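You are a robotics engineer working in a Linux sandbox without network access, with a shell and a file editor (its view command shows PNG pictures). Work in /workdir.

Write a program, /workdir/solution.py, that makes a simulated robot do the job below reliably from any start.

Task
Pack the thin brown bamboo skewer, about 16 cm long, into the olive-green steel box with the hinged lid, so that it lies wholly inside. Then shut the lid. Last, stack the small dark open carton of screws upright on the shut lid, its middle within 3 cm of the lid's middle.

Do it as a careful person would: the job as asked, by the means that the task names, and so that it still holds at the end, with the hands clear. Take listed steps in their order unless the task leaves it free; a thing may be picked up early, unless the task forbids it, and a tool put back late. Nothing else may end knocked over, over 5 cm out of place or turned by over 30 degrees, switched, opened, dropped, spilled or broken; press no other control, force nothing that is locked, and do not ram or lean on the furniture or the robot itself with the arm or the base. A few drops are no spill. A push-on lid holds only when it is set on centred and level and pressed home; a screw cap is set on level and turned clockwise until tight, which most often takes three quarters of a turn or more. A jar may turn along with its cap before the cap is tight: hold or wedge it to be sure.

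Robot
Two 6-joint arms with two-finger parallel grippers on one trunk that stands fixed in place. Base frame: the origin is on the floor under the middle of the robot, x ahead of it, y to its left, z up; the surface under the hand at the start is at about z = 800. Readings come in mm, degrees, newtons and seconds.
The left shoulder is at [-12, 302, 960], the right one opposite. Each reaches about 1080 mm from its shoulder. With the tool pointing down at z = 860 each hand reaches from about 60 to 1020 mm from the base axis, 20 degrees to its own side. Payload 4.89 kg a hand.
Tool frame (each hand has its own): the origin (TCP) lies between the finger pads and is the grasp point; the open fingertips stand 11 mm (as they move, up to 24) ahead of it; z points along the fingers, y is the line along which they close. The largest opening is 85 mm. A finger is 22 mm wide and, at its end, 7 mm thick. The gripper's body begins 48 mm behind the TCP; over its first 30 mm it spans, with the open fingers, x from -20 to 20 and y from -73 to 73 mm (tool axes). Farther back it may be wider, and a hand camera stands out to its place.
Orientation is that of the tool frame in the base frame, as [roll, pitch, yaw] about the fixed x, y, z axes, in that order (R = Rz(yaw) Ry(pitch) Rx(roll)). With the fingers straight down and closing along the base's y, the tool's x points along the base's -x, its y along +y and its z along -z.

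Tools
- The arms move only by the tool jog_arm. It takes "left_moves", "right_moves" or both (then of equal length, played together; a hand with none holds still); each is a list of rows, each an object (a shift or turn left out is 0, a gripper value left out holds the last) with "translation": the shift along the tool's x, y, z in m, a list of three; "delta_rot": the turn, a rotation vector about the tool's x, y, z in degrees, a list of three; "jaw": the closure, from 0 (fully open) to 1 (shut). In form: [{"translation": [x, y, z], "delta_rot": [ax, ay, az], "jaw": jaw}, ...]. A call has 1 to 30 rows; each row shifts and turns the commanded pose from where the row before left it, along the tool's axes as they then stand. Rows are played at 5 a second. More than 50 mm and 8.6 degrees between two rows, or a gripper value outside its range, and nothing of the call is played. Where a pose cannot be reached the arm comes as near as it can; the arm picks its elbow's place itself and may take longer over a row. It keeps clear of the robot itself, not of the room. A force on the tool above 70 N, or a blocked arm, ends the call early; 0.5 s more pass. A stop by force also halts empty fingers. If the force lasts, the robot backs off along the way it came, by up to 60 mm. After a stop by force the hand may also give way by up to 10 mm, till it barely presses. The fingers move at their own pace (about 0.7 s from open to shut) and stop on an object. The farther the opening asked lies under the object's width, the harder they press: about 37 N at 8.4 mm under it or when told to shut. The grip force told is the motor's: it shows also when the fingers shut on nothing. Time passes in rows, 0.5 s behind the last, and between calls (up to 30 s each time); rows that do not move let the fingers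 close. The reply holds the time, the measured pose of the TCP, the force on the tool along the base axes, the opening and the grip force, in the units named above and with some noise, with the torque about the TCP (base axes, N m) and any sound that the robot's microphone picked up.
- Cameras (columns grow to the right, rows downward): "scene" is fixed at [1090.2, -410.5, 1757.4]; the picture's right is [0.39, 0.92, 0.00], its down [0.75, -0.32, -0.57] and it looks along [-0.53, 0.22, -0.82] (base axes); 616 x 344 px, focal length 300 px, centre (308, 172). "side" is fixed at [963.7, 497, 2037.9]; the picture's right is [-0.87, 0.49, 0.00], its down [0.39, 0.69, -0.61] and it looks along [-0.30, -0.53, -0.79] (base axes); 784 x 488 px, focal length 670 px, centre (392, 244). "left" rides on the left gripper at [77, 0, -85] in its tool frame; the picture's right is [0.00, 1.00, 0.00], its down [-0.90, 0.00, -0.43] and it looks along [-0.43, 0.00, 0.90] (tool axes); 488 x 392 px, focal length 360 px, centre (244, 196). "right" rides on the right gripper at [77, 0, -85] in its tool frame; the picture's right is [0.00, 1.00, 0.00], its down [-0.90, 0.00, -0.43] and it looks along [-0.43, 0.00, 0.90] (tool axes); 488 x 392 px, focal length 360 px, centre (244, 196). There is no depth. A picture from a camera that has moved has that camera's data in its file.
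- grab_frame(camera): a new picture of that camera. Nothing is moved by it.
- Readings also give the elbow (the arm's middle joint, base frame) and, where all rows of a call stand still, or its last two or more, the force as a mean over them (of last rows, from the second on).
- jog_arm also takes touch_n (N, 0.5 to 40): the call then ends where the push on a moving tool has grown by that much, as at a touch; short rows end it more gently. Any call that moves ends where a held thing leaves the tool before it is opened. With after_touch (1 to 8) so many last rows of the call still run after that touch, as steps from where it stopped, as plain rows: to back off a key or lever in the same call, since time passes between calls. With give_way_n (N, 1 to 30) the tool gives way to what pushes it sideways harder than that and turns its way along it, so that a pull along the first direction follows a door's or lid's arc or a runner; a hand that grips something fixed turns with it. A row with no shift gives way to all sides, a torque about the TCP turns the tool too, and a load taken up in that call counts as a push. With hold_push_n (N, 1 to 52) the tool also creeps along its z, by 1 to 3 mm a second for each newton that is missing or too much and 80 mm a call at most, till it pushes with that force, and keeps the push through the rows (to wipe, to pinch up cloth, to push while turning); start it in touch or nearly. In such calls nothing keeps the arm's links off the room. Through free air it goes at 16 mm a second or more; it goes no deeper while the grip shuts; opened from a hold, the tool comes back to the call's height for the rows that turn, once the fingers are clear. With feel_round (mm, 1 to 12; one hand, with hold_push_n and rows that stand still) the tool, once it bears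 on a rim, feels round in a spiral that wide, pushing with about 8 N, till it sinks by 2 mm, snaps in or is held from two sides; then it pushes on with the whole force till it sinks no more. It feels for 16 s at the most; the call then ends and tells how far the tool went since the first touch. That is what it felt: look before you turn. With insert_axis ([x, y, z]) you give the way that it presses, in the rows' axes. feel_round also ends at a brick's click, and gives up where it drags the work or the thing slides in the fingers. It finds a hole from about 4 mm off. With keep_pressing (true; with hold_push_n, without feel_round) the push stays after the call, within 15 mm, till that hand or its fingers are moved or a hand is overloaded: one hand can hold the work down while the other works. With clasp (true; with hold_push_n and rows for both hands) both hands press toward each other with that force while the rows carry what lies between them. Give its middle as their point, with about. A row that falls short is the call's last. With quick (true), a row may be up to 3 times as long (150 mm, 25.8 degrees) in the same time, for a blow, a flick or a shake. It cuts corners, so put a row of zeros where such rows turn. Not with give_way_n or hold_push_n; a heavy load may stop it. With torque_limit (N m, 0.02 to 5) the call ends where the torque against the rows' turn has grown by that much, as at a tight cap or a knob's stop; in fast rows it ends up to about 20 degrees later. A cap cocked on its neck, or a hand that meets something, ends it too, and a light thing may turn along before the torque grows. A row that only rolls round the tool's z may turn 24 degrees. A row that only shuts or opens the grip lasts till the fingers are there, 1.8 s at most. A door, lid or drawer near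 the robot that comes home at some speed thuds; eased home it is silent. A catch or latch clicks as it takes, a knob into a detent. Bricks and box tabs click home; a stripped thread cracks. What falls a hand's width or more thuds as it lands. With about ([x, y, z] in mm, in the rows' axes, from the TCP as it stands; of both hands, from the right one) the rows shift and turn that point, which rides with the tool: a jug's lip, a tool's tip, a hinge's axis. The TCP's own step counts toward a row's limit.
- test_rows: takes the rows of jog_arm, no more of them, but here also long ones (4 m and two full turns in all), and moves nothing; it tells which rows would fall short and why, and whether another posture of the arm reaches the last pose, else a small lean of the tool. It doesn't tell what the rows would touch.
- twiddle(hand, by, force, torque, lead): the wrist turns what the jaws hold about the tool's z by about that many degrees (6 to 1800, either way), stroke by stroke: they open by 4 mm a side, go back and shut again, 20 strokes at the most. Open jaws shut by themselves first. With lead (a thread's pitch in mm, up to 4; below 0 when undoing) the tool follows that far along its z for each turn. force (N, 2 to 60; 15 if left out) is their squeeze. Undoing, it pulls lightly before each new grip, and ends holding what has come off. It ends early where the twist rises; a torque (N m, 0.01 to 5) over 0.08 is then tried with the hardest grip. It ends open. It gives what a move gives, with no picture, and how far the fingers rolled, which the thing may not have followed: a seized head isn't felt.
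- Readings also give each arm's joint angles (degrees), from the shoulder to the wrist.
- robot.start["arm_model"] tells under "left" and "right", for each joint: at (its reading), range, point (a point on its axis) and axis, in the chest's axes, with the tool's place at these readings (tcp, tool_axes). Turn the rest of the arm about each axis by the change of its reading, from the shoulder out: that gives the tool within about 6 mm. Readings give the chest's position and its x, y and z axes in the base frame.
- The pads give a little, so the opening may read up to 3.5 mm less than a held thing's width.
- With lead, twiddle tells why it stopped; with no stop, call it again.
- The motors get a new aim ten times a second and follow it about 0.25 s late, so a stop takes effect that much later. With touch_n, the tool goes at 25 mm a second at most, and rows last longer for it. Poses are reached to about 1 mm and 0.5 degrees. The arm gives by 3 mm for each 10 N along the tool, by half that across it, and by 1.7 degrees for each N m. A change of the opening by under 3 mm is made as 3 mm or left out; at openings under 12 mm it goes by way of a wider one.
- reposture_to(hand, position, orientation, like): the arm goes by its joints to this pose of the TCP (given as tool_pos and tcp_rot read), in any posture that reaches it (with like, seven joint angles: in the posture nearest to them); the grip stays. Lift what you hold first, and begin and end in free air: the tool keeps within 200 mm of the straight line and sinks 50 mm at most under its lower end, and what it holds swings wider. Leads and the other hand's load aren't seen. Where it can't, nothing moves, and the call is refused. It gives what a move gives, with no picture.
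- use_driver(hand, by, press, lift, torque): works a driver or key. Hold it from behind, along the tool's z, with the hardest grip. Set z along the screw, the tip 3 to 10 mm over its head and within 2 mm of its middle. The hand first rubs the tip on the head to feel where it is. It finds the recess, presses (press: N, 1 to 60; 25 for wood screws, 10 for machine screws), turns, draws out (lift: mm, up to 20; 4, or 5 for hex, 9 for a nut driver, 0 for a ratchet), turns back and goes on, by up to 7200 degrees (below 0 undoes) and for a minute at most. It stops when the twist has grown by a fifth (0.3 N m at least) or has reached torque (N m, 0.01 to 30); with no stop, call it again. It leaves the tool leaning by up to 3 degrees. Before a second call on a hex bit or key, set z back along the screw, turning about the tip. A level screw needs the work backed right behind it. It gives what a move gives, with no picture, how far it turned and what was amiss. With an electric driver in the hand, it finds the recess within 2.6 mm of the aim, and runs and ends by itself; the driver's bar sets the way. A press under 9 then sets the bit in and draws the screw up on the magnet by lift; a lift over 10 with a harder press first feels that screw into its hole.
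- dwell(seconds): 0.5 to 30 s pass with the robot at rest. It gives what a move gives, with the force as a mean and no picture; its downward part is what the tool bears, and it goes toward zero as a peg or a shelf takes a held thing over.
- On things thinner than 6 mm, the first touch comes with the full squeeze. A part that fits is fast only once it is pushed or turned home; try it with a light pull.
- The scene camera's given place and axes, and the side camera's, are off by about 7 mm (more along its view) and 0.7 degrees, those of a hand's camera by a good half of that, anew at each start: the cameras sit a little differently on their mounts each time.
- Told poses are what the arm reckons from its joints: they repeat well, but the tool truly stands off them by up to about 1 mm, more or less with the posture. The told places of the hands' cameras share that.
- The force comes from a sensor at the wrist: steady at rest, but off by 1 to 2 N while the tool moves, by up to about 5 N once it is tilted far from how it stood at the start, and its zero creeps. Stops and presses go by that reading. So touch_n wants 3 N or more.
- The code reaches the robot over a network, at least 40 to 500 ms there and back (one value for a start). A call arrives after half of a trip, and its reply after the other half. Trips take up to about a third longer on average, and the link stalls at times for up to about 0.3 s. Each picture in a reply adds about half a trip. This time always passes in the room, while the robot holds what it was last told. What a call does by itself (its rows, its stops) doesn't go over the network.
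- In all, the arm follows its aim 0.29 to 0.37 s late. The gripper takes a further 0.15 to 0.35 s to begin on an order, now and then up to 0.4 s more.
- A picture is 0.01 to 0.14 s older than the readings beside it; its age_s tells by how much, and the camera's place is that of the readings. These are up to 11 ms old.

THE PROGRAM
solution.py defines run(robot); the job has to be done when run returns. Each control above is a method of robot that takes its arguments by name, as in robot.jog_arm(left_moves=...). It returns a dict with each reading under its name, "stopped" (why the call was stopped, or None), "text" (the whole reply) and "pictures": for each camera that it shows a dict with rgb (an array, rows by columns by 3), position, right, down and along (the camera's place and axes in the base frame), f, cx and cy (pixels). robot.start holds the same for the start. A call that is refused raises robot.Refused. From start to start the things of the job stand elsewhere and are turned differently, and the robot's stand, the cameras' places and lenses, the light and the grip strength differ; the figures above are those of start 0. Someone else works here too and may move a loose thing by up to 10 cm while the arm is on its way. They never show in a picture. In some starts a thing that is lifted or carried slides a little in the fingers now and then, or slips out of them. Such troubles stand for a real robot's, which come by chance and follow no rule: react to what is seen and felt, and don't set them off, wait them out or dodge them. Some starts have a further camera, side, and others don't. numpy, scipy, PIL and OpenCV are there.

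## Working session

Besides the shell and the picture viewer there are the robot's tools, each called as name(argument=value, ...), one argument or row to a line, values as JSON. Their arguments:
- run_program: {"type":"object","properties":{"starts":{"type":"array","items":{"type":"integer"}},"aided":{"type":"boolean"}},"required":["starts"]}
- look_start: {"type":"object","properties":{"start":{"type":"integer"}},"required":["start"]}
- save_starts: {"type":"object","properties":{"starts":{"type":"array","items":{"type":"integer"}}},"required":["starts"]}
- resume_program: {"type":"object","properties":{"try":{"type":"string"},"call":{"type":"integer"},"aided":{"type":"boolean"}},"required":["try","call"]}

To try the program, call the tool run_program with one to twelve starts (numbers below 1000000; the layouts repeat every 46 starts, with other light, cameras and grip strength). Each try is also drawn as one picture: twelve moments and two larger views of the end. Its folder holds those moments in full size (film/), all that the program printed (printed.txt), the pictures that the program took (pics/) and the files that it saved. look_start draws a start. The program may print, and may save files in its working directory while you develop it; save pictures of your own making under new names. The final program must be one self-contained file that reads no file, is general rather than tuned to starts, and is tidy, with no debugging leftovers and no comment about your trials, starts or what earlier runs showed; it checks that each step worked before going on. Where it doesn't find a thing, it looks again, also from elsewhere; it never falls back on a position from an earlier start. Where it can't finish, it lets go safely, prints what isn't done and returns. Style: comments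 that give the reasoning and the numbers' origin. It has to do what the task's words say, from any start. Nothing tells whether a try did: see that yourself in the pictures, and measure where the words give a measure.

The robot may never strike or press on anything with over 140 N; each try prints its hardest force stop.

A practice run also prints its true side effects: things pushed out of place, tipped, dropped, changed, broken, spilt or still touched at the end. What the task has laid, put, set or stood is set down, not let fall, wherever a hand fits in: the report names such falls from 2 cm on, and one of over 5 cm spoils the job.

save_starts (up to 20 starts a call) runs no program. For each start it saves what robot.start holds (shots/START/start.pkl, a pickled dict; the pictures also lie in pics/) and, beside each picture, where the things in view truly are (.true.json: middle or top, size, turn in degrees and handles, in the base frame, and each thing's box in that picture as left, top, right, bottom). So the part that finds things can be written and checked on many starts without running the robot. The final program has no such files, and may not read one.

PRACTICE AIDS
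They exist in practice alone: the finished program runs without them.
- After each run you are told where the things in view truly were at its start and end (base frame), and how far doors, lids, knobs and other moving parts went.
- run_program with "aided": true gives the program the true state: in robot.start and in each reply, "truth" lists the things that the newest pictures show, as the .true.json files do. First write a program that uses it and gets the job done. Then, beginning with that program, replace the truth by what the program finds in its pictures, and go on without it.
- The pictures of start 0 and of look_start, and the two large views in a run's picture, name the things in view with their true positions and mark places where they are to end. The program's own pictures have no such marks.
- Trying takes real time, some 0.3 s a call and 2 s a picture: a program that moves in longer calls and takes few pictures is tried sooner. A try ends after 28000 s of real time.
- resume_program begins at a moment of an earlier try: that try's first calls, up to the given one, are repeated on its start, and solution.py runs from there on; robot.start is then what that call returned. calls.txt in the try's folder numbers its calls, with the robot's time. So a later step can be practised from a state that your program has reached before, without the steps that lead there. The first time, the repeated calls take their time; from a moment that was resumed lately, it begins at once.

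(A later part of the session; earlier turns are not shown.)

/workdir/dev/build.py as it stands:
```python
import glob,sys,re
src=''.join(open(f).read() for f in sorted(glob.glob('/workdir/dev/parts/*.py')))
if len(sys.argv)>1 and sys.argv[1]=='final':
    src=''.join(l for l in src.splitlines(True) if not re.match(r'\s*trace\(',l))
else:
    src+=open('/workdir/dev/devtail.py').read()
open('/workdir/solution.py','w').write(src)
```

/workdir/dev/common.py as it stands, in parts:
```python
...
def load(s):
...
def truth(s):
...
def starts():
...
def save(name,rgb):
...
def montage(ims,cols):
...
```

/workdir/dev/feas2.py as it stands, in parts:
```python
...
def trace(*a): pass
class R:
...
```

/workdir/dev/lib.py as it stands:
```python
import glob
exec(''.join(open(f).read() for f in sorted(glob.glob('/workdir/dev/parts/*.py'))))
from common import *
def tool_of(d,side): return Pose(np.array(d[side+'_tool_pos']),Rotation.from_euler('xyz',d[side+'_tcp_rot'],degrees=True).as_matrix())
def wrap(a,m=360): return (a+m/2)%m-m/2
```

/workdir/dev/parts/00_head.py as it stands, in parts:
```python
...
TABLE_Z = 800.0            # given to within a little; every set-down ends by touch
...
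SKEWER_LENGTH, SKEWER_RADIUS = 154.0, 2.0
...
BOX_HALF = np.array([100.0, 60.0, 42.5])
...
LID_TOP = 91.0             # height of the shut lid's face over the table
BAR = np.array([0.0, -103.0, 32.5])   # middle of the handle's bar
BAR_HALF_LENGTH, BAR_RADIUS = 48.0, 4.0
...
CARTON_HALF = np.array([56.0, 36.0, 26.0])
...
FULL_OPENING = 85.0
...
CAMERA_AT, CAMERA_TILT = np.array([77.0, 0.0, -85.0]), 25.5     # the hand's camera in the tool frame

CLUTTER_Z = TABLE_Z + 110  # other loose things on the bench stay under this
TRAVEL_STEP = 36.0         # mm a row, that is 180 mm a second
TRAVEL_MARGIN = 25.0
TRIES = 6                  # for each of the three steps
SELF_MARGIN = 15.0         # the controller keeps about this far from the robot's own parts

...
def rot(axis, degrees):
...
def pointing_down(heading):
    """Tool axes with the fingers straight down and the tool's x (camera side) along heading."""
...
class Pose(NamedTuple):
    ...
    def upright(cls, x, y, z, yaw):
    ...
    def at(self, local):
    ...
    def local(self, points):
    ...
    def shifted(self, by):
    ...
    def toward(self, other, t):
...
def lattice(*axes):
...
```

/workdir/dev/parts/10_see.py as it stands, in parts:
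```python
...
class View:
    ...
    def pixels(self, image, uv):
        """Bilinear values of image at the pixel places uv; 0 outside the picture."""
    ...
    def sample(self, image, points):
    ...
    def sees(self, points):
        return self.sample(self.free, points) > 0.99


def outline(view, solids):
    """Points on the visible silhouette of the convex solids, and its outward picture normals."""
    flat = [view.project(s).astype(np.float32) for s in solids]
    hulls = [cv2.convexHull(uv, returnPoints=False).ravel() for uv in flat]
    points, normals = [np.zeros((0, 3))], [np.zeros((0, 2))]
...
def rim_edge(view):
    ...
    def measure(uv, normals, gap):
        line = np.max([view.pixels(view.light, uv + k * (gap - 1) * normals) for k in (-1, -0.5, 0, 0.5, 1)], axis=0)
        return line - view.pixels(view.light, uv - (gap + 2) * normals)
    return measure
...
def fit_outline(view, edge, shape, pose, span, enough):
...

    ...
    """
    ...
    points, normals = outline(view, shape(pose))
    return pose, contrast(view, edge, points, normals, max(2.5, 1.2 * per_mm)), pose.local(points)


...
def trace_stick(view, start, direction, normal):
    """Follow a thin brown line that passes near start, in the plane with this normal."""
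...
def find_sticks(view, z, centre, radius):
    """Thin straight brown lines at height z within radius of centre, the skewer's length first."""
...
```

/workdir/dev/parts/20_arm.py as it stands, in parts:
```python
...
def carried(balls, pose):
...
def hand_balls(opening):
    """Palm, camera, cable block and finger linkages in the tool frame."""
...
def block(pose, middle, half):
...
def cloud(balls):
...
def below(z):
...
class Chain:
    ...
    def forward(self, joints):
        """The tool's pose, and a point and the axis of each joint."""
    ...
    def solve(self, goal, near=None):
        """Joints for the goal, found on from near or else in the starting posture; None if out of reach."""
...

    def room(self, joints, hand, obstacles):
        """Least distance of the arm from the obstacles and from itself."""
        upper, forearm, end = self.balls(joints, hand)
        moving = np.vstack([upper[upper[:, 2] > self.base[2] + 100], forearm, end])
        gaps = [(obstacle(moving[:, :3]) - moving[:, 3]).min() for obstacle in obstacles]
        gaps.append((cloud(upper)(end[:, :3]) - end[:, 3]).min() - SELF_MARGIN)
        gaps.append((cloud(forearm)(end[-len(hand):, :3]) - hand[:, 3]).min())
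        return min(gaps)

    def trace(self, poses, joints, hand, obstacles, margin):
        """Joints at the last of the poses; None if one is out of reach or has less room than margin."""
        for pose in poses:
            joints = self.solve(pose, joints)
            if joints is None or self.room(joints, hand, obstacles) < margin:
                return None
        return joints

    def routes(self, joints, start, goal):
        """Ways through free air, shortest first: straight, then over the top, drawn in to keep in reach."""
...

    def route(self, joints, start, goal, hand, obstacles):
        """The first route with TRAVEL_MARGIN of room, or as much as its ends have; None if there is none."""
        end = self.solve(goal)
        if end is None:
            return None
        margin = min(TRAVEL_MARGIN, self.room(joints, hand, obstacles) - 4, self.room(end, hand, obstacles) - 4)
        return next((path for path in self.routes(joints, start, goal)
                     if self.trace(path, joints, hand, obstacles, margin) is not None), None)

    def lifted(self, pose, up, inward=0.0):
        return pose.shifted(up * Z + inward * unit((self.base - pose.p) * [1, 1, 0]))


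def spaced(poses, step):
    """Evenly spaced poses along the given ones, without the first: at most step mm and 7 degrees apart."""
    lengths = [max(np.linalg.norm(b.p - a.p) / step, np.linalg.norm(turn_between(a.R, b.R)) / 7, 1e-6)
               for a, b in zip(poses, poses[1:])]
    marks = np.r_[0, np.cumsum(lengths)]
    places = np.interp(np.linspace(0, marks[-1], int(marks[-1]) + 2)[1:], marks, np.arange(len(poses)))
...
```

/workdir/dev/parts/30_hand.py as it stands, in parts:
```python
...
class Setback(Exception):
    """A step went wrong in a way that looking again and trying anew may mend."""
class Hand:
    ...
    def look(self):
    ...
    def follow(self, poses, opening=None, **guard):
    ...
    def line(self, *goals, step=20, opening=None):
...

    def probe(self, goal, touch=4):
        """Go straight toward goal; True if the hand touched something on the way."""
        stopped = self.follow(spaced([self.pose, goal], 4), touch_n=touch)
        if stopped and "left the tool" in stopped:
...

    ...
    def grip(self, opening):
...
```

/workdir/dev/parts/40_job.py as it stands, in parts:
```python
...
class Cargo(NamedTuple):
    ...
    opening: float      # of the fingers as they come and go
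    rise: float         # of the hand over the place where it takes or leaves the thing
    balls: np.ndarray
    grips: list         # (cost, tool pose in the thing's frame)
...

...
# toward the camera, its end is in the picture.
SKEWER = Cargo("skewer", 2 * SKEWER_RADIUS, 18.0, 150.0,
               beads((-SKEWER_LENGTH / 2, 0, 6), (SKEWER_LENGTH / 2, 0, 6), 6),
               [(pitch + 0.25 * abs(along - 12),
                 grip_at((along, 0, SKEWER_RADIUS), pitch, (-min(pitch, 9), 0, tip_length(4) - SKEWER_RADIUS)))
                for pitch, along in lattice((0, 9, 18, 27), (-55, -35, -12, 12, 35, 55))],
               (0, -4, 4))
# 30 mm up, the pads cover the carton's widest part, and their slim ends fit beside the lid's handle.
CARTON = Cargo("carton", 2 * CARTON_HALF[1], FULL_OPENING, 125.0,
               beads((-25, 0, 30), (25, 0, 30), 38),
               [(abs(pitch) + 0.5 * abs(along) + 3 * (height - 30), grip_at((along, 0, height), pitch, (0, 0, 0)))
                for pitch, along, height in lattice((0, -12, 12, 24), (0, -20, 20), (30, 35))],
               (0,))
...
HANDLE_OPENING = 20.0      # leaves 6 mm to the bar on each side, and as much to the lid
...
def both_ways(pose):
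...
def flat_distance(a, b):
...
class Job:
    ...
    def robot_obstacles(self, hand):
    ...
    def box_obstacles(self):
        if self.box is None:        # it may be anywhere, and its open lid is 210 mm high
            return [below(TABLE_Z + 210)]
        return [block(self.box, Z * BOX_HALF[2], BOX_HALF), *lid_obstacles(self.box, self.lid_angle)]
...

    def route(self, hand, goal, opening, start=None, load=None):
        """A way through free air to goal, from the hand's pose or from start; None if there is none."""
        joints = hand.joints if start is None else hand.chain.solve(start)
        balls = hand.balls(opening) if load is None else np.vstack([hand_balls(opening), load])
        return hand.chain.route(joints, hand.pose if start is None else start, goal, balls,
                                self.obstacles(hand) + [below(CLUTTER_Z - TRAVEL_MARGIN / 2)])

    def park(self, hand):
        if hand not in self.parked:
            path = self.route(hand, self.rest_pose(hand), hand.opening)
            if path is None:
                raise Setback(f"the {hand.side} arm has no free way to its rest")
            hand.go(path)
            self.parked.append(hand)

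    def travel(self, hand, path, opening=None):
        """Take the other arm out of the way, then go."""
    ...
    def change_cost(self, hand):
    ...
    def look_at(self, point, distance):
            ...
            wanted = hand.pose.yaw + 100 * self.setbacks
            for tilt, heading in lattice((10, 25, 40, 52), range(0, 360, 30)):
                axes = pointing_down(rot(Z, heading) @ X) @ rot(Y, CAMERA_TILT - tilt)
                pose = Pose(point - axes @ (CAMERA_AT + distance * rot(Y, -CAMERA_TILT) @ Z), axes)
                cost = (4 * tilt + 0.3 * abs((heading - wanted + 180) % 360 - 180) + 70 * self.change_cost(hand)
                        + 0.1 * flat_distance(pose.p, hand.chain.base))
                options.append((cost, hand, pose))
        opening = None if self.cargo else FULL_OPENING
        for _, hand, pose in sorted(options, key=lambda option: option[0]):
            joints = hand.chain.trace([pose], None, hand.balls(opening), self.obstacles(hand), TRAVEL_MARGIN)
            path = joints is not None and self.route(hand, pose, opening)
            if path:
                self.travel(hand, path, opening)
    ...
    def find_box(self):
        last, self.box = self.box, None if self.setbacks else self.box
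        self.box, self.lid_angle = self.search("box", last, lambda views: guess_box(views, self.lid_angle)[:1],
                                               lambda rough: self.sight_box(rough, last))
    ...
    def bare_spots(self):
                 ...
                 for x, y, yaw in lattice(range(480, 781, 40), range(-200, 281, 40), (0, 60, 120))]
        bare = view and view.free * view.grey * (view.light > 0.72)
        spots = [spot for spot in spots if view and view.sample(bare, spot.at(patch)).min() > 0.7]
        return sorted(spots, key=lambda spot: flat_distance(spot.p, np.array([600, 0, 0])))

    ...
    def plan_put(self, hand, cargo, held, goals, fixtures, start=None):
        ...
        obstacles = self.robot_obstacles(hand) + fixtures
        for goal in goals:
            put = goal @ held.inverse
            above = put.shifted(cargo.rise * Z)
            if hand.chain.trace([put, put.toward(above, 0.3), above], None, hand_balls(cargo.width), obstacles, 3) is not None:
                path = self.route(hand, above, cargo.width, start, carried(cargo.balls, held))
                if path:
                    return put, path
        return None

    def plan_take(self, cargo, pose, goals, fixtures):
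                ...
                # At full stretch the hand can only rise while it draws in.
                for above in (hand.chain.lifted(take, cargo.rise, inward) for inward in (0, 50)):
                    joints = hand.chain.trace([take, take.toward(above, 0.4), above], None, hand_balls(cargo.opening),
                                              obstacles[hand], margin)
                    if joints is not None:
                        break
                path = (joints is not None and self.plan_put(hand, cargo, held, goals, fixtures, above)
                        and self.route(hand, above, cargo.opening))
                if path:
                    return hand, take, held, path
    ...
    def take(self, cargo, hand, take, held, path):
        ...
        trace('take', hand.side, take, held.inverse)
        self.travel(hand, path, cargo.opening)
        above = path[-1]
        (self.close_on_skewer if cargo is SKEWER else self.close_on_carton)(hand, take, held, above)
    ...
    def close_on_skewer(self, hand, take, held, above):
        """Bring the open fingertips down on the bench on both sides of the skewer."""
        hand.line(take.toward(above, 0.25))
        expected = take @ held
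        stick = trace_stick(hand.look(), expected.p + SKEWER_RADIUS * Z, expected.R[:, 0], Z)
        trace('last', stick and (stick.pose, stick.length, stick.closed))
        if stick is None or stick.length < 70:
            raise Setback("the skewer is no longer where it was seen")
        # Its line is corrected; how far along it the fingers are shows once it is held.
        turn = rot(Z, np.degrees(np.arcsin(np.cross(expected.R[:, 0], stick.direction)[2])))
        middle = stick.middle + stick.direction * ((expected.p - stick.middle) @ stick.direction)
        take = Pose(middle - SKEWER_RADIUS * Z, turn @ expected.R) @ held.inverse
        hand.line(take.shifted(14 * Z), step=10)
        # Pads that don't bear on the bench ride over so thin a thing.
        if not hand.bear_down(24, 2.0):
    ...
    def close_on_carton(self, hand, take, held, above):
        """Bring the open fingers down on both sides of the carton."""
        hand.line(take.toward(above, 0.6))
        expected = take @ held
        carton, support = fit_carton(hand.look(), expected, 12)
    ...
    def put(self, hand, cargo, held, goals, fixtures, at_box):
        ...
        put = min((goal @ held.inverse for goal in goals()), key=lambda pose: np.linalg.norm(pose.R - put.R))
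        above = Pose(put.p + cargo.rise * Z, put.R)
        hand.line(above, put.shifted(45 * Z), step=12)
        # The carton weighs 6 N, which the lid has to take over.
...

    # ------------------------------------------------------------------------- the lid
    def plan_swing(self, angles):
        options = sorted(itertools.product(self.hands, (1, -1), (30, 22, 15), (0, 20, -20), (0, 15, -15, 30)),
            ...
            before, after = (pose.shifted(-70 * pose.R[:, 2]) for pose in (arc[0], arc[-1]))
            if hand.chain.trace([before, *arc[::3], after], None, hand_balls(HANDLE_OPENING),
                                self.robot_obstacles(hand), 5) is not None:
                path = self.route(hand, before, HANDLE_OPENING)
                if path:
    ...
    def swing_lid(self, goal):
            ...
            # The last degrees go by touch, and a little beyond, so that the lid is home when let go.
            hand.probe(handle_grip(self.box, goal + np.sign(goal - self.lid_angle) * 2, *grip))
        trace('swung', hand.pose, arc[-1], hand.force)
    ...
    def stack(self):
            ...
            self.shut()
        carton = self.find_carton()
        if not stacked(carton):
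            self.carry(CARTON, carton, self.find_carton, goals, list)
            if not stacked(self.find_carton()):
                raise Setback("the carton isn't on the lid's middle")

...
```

View /workdir/out/m.png

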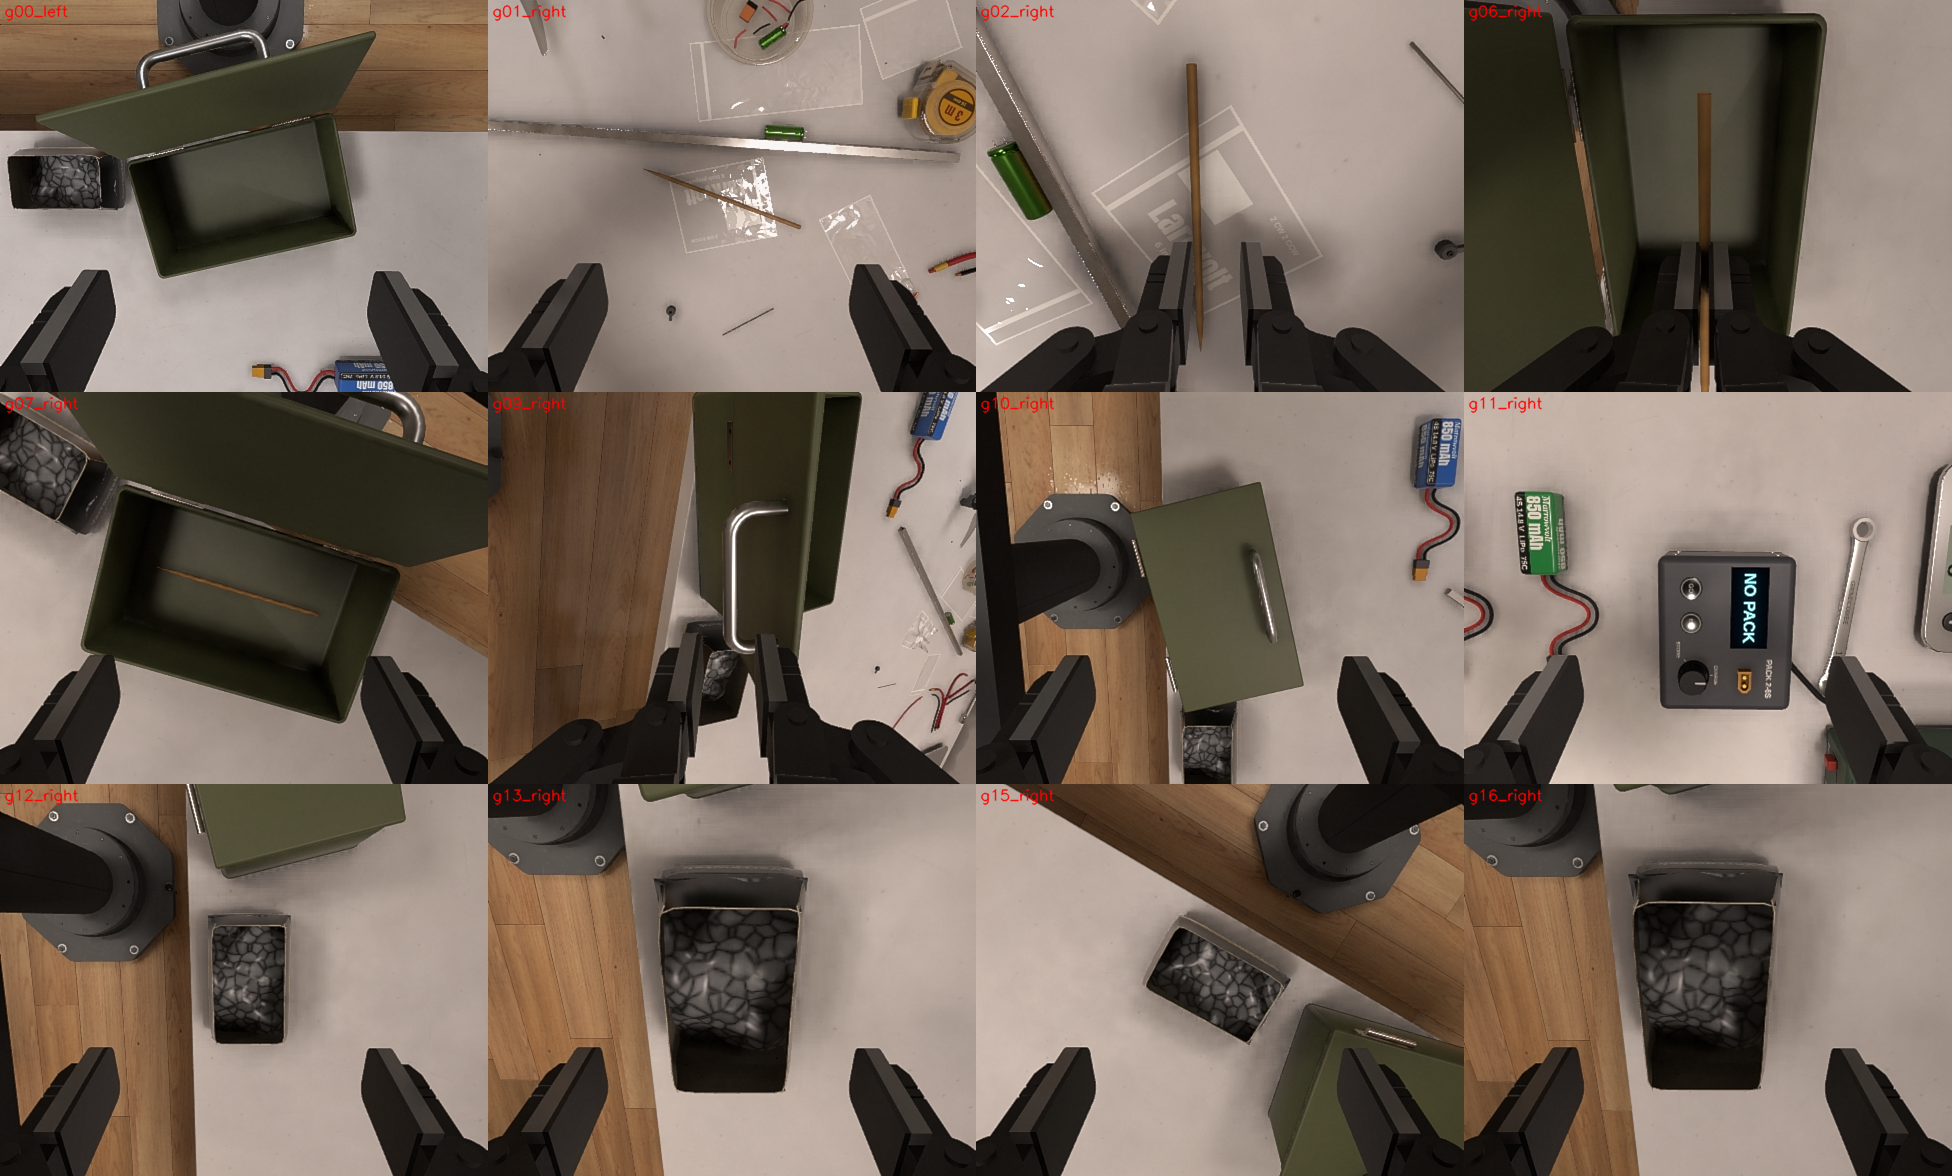

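```bash
cd /workdir/dev; cat > q.py <<'E'
from common import *
d=load(40);T=truth(40)
save('m.png',montage([cv2.resize(d['pictures']['scene']['rgb'],None,fx=1.4,fy=1.4),d['pictures']['side']['rgb']],2))
names=set()
for s in starts():
    for k,t in truth(s).items():
        if 'lamp' in k or 'light' in k and 'flight' not in k or t['centre'][2]>880 and 'lid' not in k: names.add(k)
print(names)
print({k:v for k,v in d['pictures']['side'].items() if k!='rgb'})
E
python3 q.py
```

```text
set()
{'position': array([ 586.8, -608.7, 1626.6]), 'right': array([ 0.9982, -0.0592,  0.    ]), 'down': array([-0.0369, -0.622 , -0.7822]), 'along': array([ 0.0463,  0.7808, -0.6231]), 'f': 508.1, 'cx': 392.0, 'cy': 244.0, 'age_s': 0.107}
```

View /workdir/out/m.png

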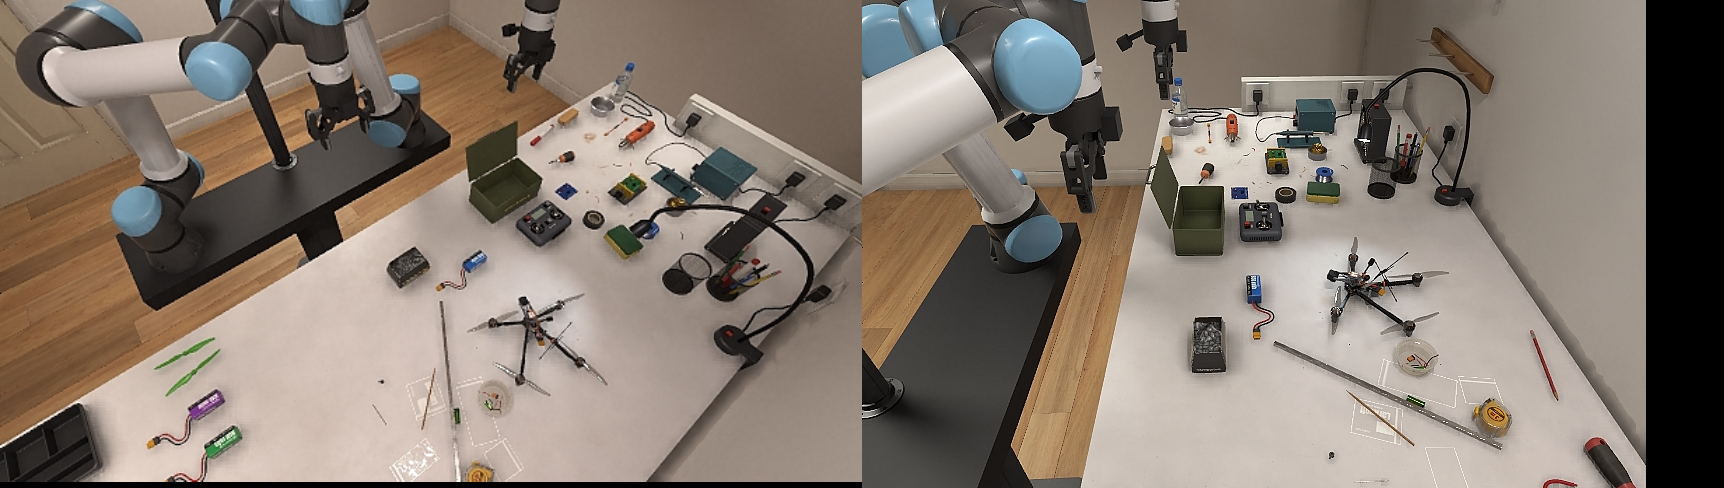

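```bash
cd /workdir/dev; cat > ed.py <<'E'
def sub(part,*pairs):
    import glob
    p=glob.glob('/workdir/dev/parts/%s*'%part)[0]; s=open(p).read()
    for a,b in zip(pairs[::2],pairs[1::2]):
        assert s.count(a)==1,(s.count(a),a)
        s=s.replace(a,b)
    open(p,'w').write(s)
def between(part,a,b,new):
    import glob
    p=glob.glob('/workdir/dev/parts/%s*'%part)[0]; s=open(p).read()
    assert s.count(a)==1,(s.count(a),a)
    i=s.index(a); j=s.index(b,i+1)
    open(p,'w').write(s[:i]+new+s[j:])
E
python3 - <<'E'
from ed import *
between('20','    def room(self','    def routes(','''    def room(self, joints, hand, obstacles):
        """Distances of the arm, from its elbow on, from each of the obstacles and from itself."""
        upper, forearm, end = self.balls(joints, hand)
        moving = np.vstack([upper[-3:], forearm, end])
        return np.array([*((obstacle(moving[:, :3]) - moving[:, 3]).min() for obstacle in obstacles),
                         (cloud(upper)(end[:, :3]) - end[:, 3]).min() - SELF_MARGIN,
                         (cloud(forearm)(end[-len(hand):, :3]) - hand[:, 3]).min()])

    def can_follow(self, poses, hand, obstacles, margin, joints=None):
        """Whether the arm reaches the poses one after the other, with margin of room all the way."""
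        for pose in poses:
            joints = self.solve(pose, joints)
            if joints is None or np.any(self.room(joints, hand, obstacles) < margin):
                return False
        return True

''')
between('20','    def routes(','    def lifted(','''    def route(self, joints, start, goal, hand, obstacles):
        """A way through free air: straight, else over the top, drawn in to keep in reach. None if there is none."""
        end = self.solve(goal)
        if end is None:
            return None
        # The way keeps TRAVEL_MARGIN from each obstacle, or nearly as much as its ends do.
        margin = np.minimum(np.minimum(*(self.room(q, hand, obstacles) for q in (joints, end))) - 4, TRAVEL_MARGIN)
        # The hand turns as it would if the joints ran straight, so the wrist never winds past its stop.
        turns = [self.forward(q)[0].R for q in np.linspace(joints, end, 13)[1:-1]]
        for height, inward in ((0, 0), (190, 0), (270, 0), (270, 90), (340, 0), (340, 170), (0, 170)):
            up, down = (self.lifted(pose, max(TABLE_Z + height - pose.p[2], 0), inward) for pose in (start, goal))
            across = [Pose(p, R) for p, R in zip(np.linspace(up.p, down.p, 13)[1:-1], turns)]
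            path = spaced([start, up, *across, down, goal], TRAVEL_STEP)
            if self.can_follow(path, hand, obstacles, margin, joints):
                return path
        return None

''')
sub('30','''    def probe(self, goal, touch=4):
        """Go straight toward goal; True if the hand touched something on the way."""
        stopped = self.follow(spaced([self.pose, goal], 4), touch_n=touch)''','''    def probe(self, goal, touch=4, step=4.0):
        """Go straight toward goal; True if the hand touched something on the way."""
        stopped = self.follow(spaced([self.pose, goal], step), touch_n=touch)''')
sub('00','CLUTTER_Z = TABLE_Z + 110  # other loose things on the bench stay under this\n','''CLUTTER_Z = TABLE_Z + 110  # other loose things on the bench stay under this
LOOKOUT_X = 760.0          # farther out, lamps and the like may hang over the bench
''')
sub('10','''        return line - view.pixels(view.light, uv - (gap + 2) * normals)''','''        return line - view.pixels(view.light, uv - (1.3 * gap + 2) * normals)''',
 'max(2.5, 1.2 * per_mm)','1 + 1.6 * per_mm')
between('40','    def route(self, hand','    def park(','''    def route(self, hand, goal, opening, start=None, load=None):
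        """A way through free air to goal, from the hand's pose or from start; None if there is none."""
        joints = hand.joints if start is None else hand.chain.solve(start)
        balls = hand.balls(opening) if load is None else np.vstack([hand_balls(opening), load])
        obstacles = self.obstacles(hand) + [below(CLUTTER_Z)]
        # If it can, the way also clears the box wherever someone may have slid it meanwhile.
        height = OPEN_HEIGHT if self.lid_angle else LID_TOP + BAR[2]
        slid = [block(self.box, 0, [BOX_HALF[0] + 100, BOX_HALF[1] + 160, height])] if self.box else []
        for others in (obstacles + slid, obstacles):
            path = hand.chain.route(joints, hand.pose if start is None else start, goal, balls, others)
            if path:
                return path
        return None

''')
sub('00','BAR = np.array','OPEN_HEIGHT = 210.0        # of the open lid\'s edge\nBAR = np.array')
sub('40','''        if self.box is None:        # it may be anywhere, and its open lid is 210 mm high
            return [below(TABLE_Z + 210)]''','''        if self.box is None:        # it may be anywhere
            return [below(TABLE_Z + OPEN_HEIGHT)]''',
'''            for tilt, heading in lattice((10, 25, 40, 52), range(0, 360, 30)):
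                axes = pointing_down(rot(Z, heading) @ X) @ rot(Y, CAMERA_TILT - tilt)
                pose = Pose(point - axes @ (CAMERA_AT + distance * rot(Y, -CAMERA_TILT) @ Z), axes)
                cost = (4 * tilt + 0.3 * abs((heading - wanted + 180) % 360 - 180) + 70 * self.change_cost(hand)
                        + 0.1 * flat_distance(pose.p, hand.chain.base))
                options.append((cost, hand, pose))
''','''            for tilt, heading, extra in lattice((10, 25, 40, 52), range(0, 360, 30), (0, 80, 160)):
                axes = pointing_down(rot(Z, heading) @ X) @ rot(Y, CAMERA_TILT - tilt)
                pose = Pose(point - axes @ (CAMERA_AT + (distance + extra) * rot(Y, -CAMERA_TILT) @ Z), axes)
                cost = (4 * tilt + 0.6 * extra + 0.3 * abs((heading - wanted + 180) % 360 - 180)
                        + 70 * self.change_cost(hand) + 0.1 * flat_distance(pose.p, hand.chain.base))
                if max(pose.p[0], pose.at(-200 * Z)[0]) < LOOKOUT_X:
                    options.append((cost, hand, pose))
''',
'''            joints = hand.chain.trace([pose], None, hand.balls(opening), self.obstacles(hand), TRAVEL_MARGIN)
            path = joints is not None and self.route(hand, pose, opening)
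''','''            obstacles = self.obstacles(hand) + [below(CLUTTER_Z)]
            path = hand.chain.can_follow([pose], hand.balls(opening), obstacles, 20) and self.route(hand, pose, opening)
''',
'''        last, self.box = self.box, None if self.setbacks else self.box
''','''        last = self.box
''',
'''            above = put.shifted(cargo.rise * Z)
            if hand.chain.trace([put, put.toward(above, 0.3), above], None, hand_balls(cargo.width), obstacles, 3) is not None:
                path = self.route(hand, above, cargo.width, start, carried(cargo.balls, held))
                if path:
                    return put, path
''','''            above = put.shifted(rise * Z)
            if hand.chain.can_follow([put, put.toward(above, 0.2), above], hand_balls(cargo.width), obstacles, 3):
                path = self.route(hand, above, cargo.width, start, carried(cargo.balls, held))
                if path:
                    return put, path
''',
'''        for goal in goals:
            put = goal''','''        for rise, goal in itertools.product(cargo.put_rises, goals):
            put = goal''',
'''                for above in (hand.chain.lifted(take, cargo.rise, inward) for inward in (0, 50)):
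                    joints = hand.chain.trace([take, take.toward(above, 0.4), above], None, hand_balls(cargo.opening),
                                              obstacles[hand], margin)
                    if joints is not None:
                        break
                path = (joints is not None and self.plan_put(hand, cargo, held, goals, fixtures, above)
                        and self.route(hand, above, cargo.opening))
''','''                above = next((above for above in (hand.chain.lifted(take, RISE, inward) for inward in (0, 50))
                              if hand.chain.can_follow([take, take.toward(above, 0.3), above],
                                                       hand_balls(cargo.opening), obstacles[hand], margin)), None)
                path = (above and self.plan_put(hand, cargo, held, goals, fixtures, above)
                        and self.route(hand, above, FULL_OPENING))
''',
"    rise: float         # of the hand over the place where it takes or leaves the thing\n","    put_rises: tuple    # heights over its place, best first, from which the hand looks before it sinks\n",
"2 * SKEWER_RADIUS, 18.0, 150.0,","2 * SKEWER_RADIUS, 18.0, (235, 150),",
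"FULL_OPENING, 125.0,","FULL_OPENING, (100, 65),",
"        self.travel(hand, path, cargo.opening)\n","        self.travel(hand, path, FULL_OPENING)\n",
'''        stick = trace_stick(hand.look(), expected.p + SKEWER_RADIUS * Z, expected.R[:, 0], Z)
        trace('last', stick and (stick.pose, stick.length, stick.closed))
        if stick is None or stick.length < 70:
''','''        sticks = [stick for stick in find_sticks(hand.look(), TABLE_Z + 3, expected.p, 110)
                  if np.abs(expected.local(stick.ends)[:, 1]).max() < 15]
        trace('last', [(stick.pose, stick.length, stick.closed) for stick in sticks])
        if not sticks:
''',
'''        turn = rot(Z, np.degrees(np.arcsin(np.cross(expected.R[:, 0], stick.direction)[2])))
        middle = stick.middle + stick.direction * ((expected.p - stick.middle) @ stick.direction)
        take = Pose(middle - SKEWER_RADIUS * Z, turn @ expected.R) @ held.inverse
        hand.line(take.shifted(14 * Z), step=10)
''','''        (x0, y0, _), (x1, y1, _) = expected.local(sticks[0].ends)
        slope = (y1 - y0) / (x1 - x0)
        correction = Pose.upright(0, y0 - slope * x0, 0, np.degrees(np.arctan(slope)))
        take = expected @ correction @ held.inverse
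        hand.grip(SKEWER.opening)
        hand.line(take.shifted(14 * Z), step=10)
''',
"        hand.line(take.toward(above, 0.25))\n","        hand.line(take.toward(above, 0.3))\n",
"        hand.line(take.toward(above, 0.6))\n","        hand.line(take.toward(above, 0.55))\n",
"        above = Pose(put.p + cargo.rise * Z, put.R)\n","        above = Pose(np.r_[put.p[:2], hand.pose.p[2]], put.R)\n",
'''            if hand.chain.trace([before, *arc[::3], after], None, hand_balls(HANDLE_OPENING),
                                self.robot_obstacles(hand), 5) is not None:
''','''            if hand.chain.can_follow([before, *arc[::3], after], hand_balls(HANDLE_OPENING), self.robot_obstacles(hand), 5):
''',
"np.sign(goal - self.lid_angle) * 2, *grip))","np.sign(goal - self.lid_angle) * 2, *grip), step=0.7)",
'''        carton = self.find_carton()
        if not stacked(carton):
''','''        carton = self.find_carton()
        if not stacked(carton):
            if not self.plan_take(CARTON, carton, goals(), []) and self.nudge(carton, goals()):
                carton = self.find_carton()
''',
'''        bare = view and view.free * view.grey * (view.light > 0.72)
        spots = [spot for spot in spots if view and view.sample(bare, spot.at(patch)).min() > 0.7]
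''','''        spots = [spot for spot in spots if view and view.bare(spot.at(patch))]
''',
'''    # ------------------------------------------------------------------------- the lid
''','''    def nudge(self, carton, goals):
        """Slide the carton along its length, out from beside the box, till the fingers fit round it."""
        view = self.look_at(carton.p, 420)
        for distance, way in itertools.product(range(40, 181, 20), both_ways(carton)):
            # The carton itself hides the first 25 mm of the bench ahead.
            ahead = way.at(lattice(CARTON_HALF[0] + np.arange(25, distance + 10, 5), np.arange(-25, 26, 5), [0]))
            if not (view and view.bare(ahead) and self.plan_take(CARTON, way.shifted(distance * way.R[:, 0]), goals, [])):
                continue
            for hand, side in itertools.product(sorted(self.hands, key=self.change_cost), (1, -1)):
                # The back of a shut finger pushes; it stands 15 mm off the hand's axis there.
                begin = way @ Pose(np.array([-CARTON_HALF[0] - 30, 0, 38]), pointing_down(side * Y))
                end = begin.shifted((distance + 15) * way.R[:, 0])
                stroke = [begin.shifted(RISE * Z), begin, begin.toward(end, 0.5), end, end.shifted(RISE * Z)]
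                path = (hand.chain.can_follow(stroke, hand_balls(0), self.obstacles(hand), 5)
                        and self.route(hand, stroke[0], 0))
                if path:
                    trace('nudge', hand.side, begin, end)
                    self.travel(hand, path, 0)
                    hand.line(begin.shifted(60 * Z))
                    if hand.probe(begin) or hand.probe(end, touch=20):
                        raise Setback("something is in the way of sliding the carton")
                    hand.line(end.shifted(-10 * way.R[:, 0]), stroke[-1], step=10)
                    self.last_seen[CARTON.name] = way.shifted(distance * way.R[:, 0])
                    return True
        return False

    # ------------------------------------------------------------------------- the lid
''')
sub('00',"TRAVEL_MARGIN = 25.0\n","TRAVEL_MARGIN = 25.0\nRISE = 145.0               # lifts a thing from the bench over the clutter\n")
sub('10','''        return self.sample(self.free, points) > 0.99

''','''        return self.sample(self.free, points) > 0.99

    def bare(self, points):
        """Whether all the points show as white bench, if need be in shadow."""
        return self.sample(self.free * self.grey * (self.light > 0.55), points).min() > 0.6

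''')
E
python3 feas2.py 3 4 13 15 20 21 28 44; python3 build.py
```

```text
3 [550. 212.] 6 [946. -34.] [494. -94.] | l pitch 18 along -33 z 26 | l[-1, 30, 0, 0] | r pitch 0 along 0 z 30 | 2.4
4 [527. 446.] 93 [896. -34.] [ 530. -146.] | l pitch 0 along 35 z 24 | l[1, 30, 0, 15] | l pitch 0 along 0 z 30 | 1.8
13 [507. 412.] -90 [896. -84.] [ 596. -146.] | r pitch 18 along -10 z 26 | l[1, 30, 0, 0] | l pitch 0 along 0 z 30 | 2.8
15 [509.   4.] -11 [946. -34.] [ 670. -139.] | l pitch 27 along 9 z 26 | l[-1, 30, 0, 0] | r pitch 0 along 0 z 30 | 2.1
20 [635. -91.] -118 [946. -84.] [ 631. -304.] | l pitch 27 along -14 z 26 | r[1, 30, 0, -15] | r pitch 0 along 0 z 30 | 2.7
21 [569. 176.] 88 [946. -34.] [ 515. -263.] | l pitch 18 along -33 z 26 | r[1, 30, 0, 0] | r pitch 0 along 0 z 30 | 2.3
28 [570. 123.] -81 [896. -34.] [446.  81.] | r pitch 0 along 12 z 24 | l[1, 30, 0, 15] | l pitch 24 along -20 z 30 | 1.1
44 [ 611. -122.] -103 [946. -84.] [ 506. -361.] | l pitch 27 along -14 z 26 | r[1, 30, 0, -15] | r pitch 0 along 0 z 30 | 3.0
```

run_program(
  starts=[4,20,43,27],
  aided=true,
)

```text
start 4: the program ran to its end; ended at 738 s after 293 calls; force stops 0; side effects: none; picture: runs/009_start4/film.png
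truly, at the start (base frame, mm): long bamboo skewer middle [896.0, -34.0, 802.0], turned -51.0 degrees; steel battery box middle [527.0, 446.0, 842.0], turned 93.0 degrees; battery box lid middle [444.0, 442.0, 949.0], turned to 105.0 degrees (shut 0.0, open 105.0); box of wood screws middle [530.0, -146.0, 826.0], turned -90.0 degrees
truly, at the end (base frame, mm): long bamboo skewer middle [534.0, 449.0, 806.0], turned -86.0 degrees; steel battery box middle [531.0, 446.0, 842.0], turned 93.0 degrees; battery box lid middle [534.0, 446.0, 890.0], turned to -0.0 degrees (shut 0.0, open 105.0); box of wood screws middle [530.0, -148.0, 826.0], turned -91.0 degrees
truly, parts that move: battery box lid turns from 0 (shut) to 105 (open) degrees: 105 at the start, -0 to 105 on the way, -0 at the end; arming switch slides from 0 (shut) to 10 (open) mm: 0 at the start, 0 to 0 on the way, 0 at the end; pitch stick turns from -26 (shut) to 26 (open) degrees: 0 at the start, 0 to 0 on the way, 0 at the end; beeper switch slides from 0 (shut) to 10 (open) mm: 0 at the start, 0 to 0 on the way, 0 at the end; radio power switch slides from 0 (shut) to 10 (open) mm: 0 at the start, 0 to 0 on the way, 0 at the end; throttle stick turns from -26 (shut) to 26 (open) degrees: -26 at the start, -26 to -26 on the way, -26 at the end; front left motor turns from 0 (shut) to 360 (open) degrees: -0 at the start, -0 to -0 on the way, -0 at the end; rear left motor turns from 0 (shut) to 360 (open) degrees: 0 at the start, 0 to 0 on the way, 0 at the end
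Setback: the box was not found.
Setback: the box was not found.
Setback: the box was not found.
Setback: the box was not found.
Setback: the box was not found.
Setback: the box was not found.
Not done, because the box was not found: stack the carton.

start 20: the program ran to its end; ended at 662 s after 302 calls; force stops 0; side effects: screw box tipped; spilled 106 ml or g; screw box was dropped, not set down; something was spilt; picture: runs/009_start20/film.png
truly, at the start (base frame, mm): long bamboo skewer middle [946.0, -84.0, 802.0], turned -51.0 degrees; steel battery box middle [635.0, -91.0, 842.0], turned -118.0 degrees; battery box lid middle [709.0, -130.0, 949.0], turned to 105.0 degrees (shut 0.0, open 105.0); box of wood screws middle [631.0, -304.0, 826.0], turned -90.0 degrees
truly, at the end (base frame, mm): long bamboo skewer middle [634.0, -87.0, 806.0], turned -117.0 degrees; steel battery box middle [634.0, -91.0, 842.0], turned -117.0 degrees; battery box lid middle [632.0, -90.0, 890.0], turned to -0.0 degrees (shut 0.0, open 105.0); box of wood screws middle [507.0, -239.0, 836.0], turned 134.0 degrees
truly, parts that move: battery box lid turns from 0 (shut) to 105 (open) degrees: 105 at the start, -0 to 105 on the way, -0 at the end; front left motor turns from 0 (shut) to 360 (open) degrees: -0 at the start, -0 to -0 on the way, -0 at the end; tape lock slides from 0 (shut) to 5 (open) mm: 0 at the start, 0 to 0 on the way, 0 at the end; rear left motor turns from 0 (shut) to 360 (open) degrees: 0 at the start, 0 to 0 on the way, 0 at the end; charger mode dial turns from 0 (shut) to 120 (open) degrees: 120 at the start, 120 to 120 on the way, 120 at the end; thrust stand lid turns from 0 (shut) to 100 (open) degrees: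 -0 at the start, -0 to -0 on the way, -0 at the end; charger end key slides from 0 (shut) to 2 (open) mm: -0 at the start, -0 to -0 on the way, -0 at the end; charger go key slides from 0 (shut) to 2 (open) mm: -0 at the start, -0 to -0 on the way, -0 at the end
Setback: the fingers missed the skewer.
Setback: the left arm fell short of its goal (stopped in row 5 (left hand): the held thing left the tool; the commanded pose is now the measured one).
Setback: the skewer has slipped out.
Setback: the box was not found.
Setback: the carton is no longer where it was seen.
Setback: the carton is no longer where it was seen.
Setback: the carton was not found.
Setback: the carton was not found.
Setback: the carton is no longer where it was seen.
Not done, because the carton is no longer where it was seen: stack the carton.

start 43: the program ran to its end; ended at 241 s after 85 calls; force stops 0; side effects: none; picture: runs/009_start43/film.png
truly, at the start (base frame, mm): long bamboo skewer middle [896.0, -134.0, 802.0], turned -51.0 degrees; steel battery box middle [441.0, 111.0, 842.0], turned 91.0 degrees; battery box lid middle [358.0, 110.0, 949.0], turned to 105.0 degrees (shut 0.0, open 105.0); box of wood screws middle [561.0, 73.0, 826.0], turned -90.0 degrees; arming switch middle [679.0, 420.0, 840.0], slid to 0.0 (shut 0.0, open 10.0); pitch stick middle [723.0, 417.0, 851.0], turned to 0.0 degrees (shut -26.0, open 26.0); beeper switch middle [679.0, 510.0, 840.0], slid to 0.0 (shut 0.0, open 10.0); throttle stick middle [714.0, 503.0, 849.0], turned to -26.0 degrees (shut -26.0, open 26.0); radio power switch middle [727.0, 465.0, 840.0], slid to 0.0 (shut 0.0, open 10.0)
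truly, at the end (base frame, mm): long bamboo skewer middle [444.0, 109.0, 806.0], turned 91.0 degrees; steel battery box middle [442.0, 111.0, 842.0], turned 90.0 degrees; battery box lid middle [359.0, 110.0, 949.0], turned to 105.0 degrees (shut 0.0, open 105.0); box of wood screws middle [561.0, 73.0, 826.0], turned -90.0 degrees; anticlockwise spare propeller middle [430.0, -560.0, 803.0], turned -96.0 degrees
truly, parts that move: battery box lid turns from 0 (shut) to 105 (open) degrees: 105 at the start, 105 to 105 on the way, 105 at the end; arming switch slides from 0 (shut) to 10 (open) mm: 0 at the start, 0 to 0 on the way, 0 at the end; pitch stick turns from -26 (shut) to 26 (open) degrees: 0 at the start, 0 to 0 on the way, 0 at the end; beeper switch slides from 0 (shut) to 10 (open) mm: 0 at the start, 0 to 0 on the way, 0 at the end; throttle stick turns from -26 (shut) to 26 (open) degrees: -26 at the start, -26 to -26 on the way, -26 at the end; radio power switch slides from 0 (shut) to 10 (open) mm: 0 at the start, 0 to 0 on the way, 0 at the end; front left motor turns from 0 (shut) to 360 (open) degrees: -0 at the start, -0 to -0 on the way, -0 at the end; flight camera turns from 0 (shut) to 50 (open) degrees: 17 at the start, 17 to 17 on the way, 17 at the end
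Setback: the fingers didn't reach the bench.
Setback: the right arm fell short of its goal (out of reach).
Setback: the right arm fell short of its goal (out of reach).
Setback: the right arm fell short of its goal (out of reach).
Setback: the right arm fell short of its goal (out of reach).
Setback: the right arm fell short of its goal (out of reach).
Setback: the right arm fell short of its goal (out of reach).
Not done, because the right arm fell short of its goal (out of reach): shut the lid, stack the carton.

start 27: the program ran to its end; ended at 341 s after 118 calls; force stops 0; side effects: none; picture: runs/009_start27/film.png
truly, at the start (base frame, mm): long bamboo skewer middle [946.0, -134.0, 802.0], turned -51.0 degrees; steel battery box middle [531.0, 433.0, 842.0], turned 128.0 degrees; battery box lid middle [465.0, 382.0, 949.0], turned to 105.0 degrees (shut 0.0, open 105.0); box of wood screws middle [661.0, -182.0, 826.0], turned -90.0 degrees
truly, at the end (base frame, mm): long bamboo skewer middle [946.0, -133.0, 802.0], turned -46.0 degrees; steel battery box middle [531.0, 433.0, 842.0], turned 128.0 degrees; battery box lid middle [465.0, 382.0, 949.0], turned to 105.0 degrees (shut 0.0, open 105.0); box of wood screws middle [661.0, -182.0, 826.0], turned -90.0 degrees
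truly, parts that move: battery box lid turns from 0 (shut) to 105 (open) degrees: 105 at the start, 105 to 105 on the way, 105 at the end; arming switch slides from 0 (shut) to 10 (open) mm: 0 at the start, 0 to 0 on the way, 0 at the end; beeper switch slides from 0 (shut) to 10 (open) mm: 0 at the start, 0 to 0 on the way, 0 at the end; pitch stick turns from -26 (shut) to 26 (open) degrees: 0 at the start, 0 to 0 on the way, 0 at the end; throttle stick turns from -26 (shut) to 26 (open) degrees: -26 at the start, -26 to -26 on the way, -26 at the end; radio power switch slides from 0 (shut) to 10 (open) mm: 0 at the start, 0 to 0 on the way, 0 at the end; front left motor turns from 0 (shut) to 360 (open) degrees: -0 at the start, -0 to -0 on the way, -0 at the end; tape lock slides from 0 (shut) to 5 (open) mm: 0 at the start, 0 to 0 on the way, 0 at the end
Setback: the fingers missed the skewer.
Setback: the fingers missed the skewer.
Setback: the fingers missed the skewer.
Setback: the fingers missed the skewer.
Setback: the fingers missed the skewer.
Setback: the fingers missed the skewer.
Not done, because the fingers missed the skewer: pack the skewer, shut the lid, stack the carton.
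```

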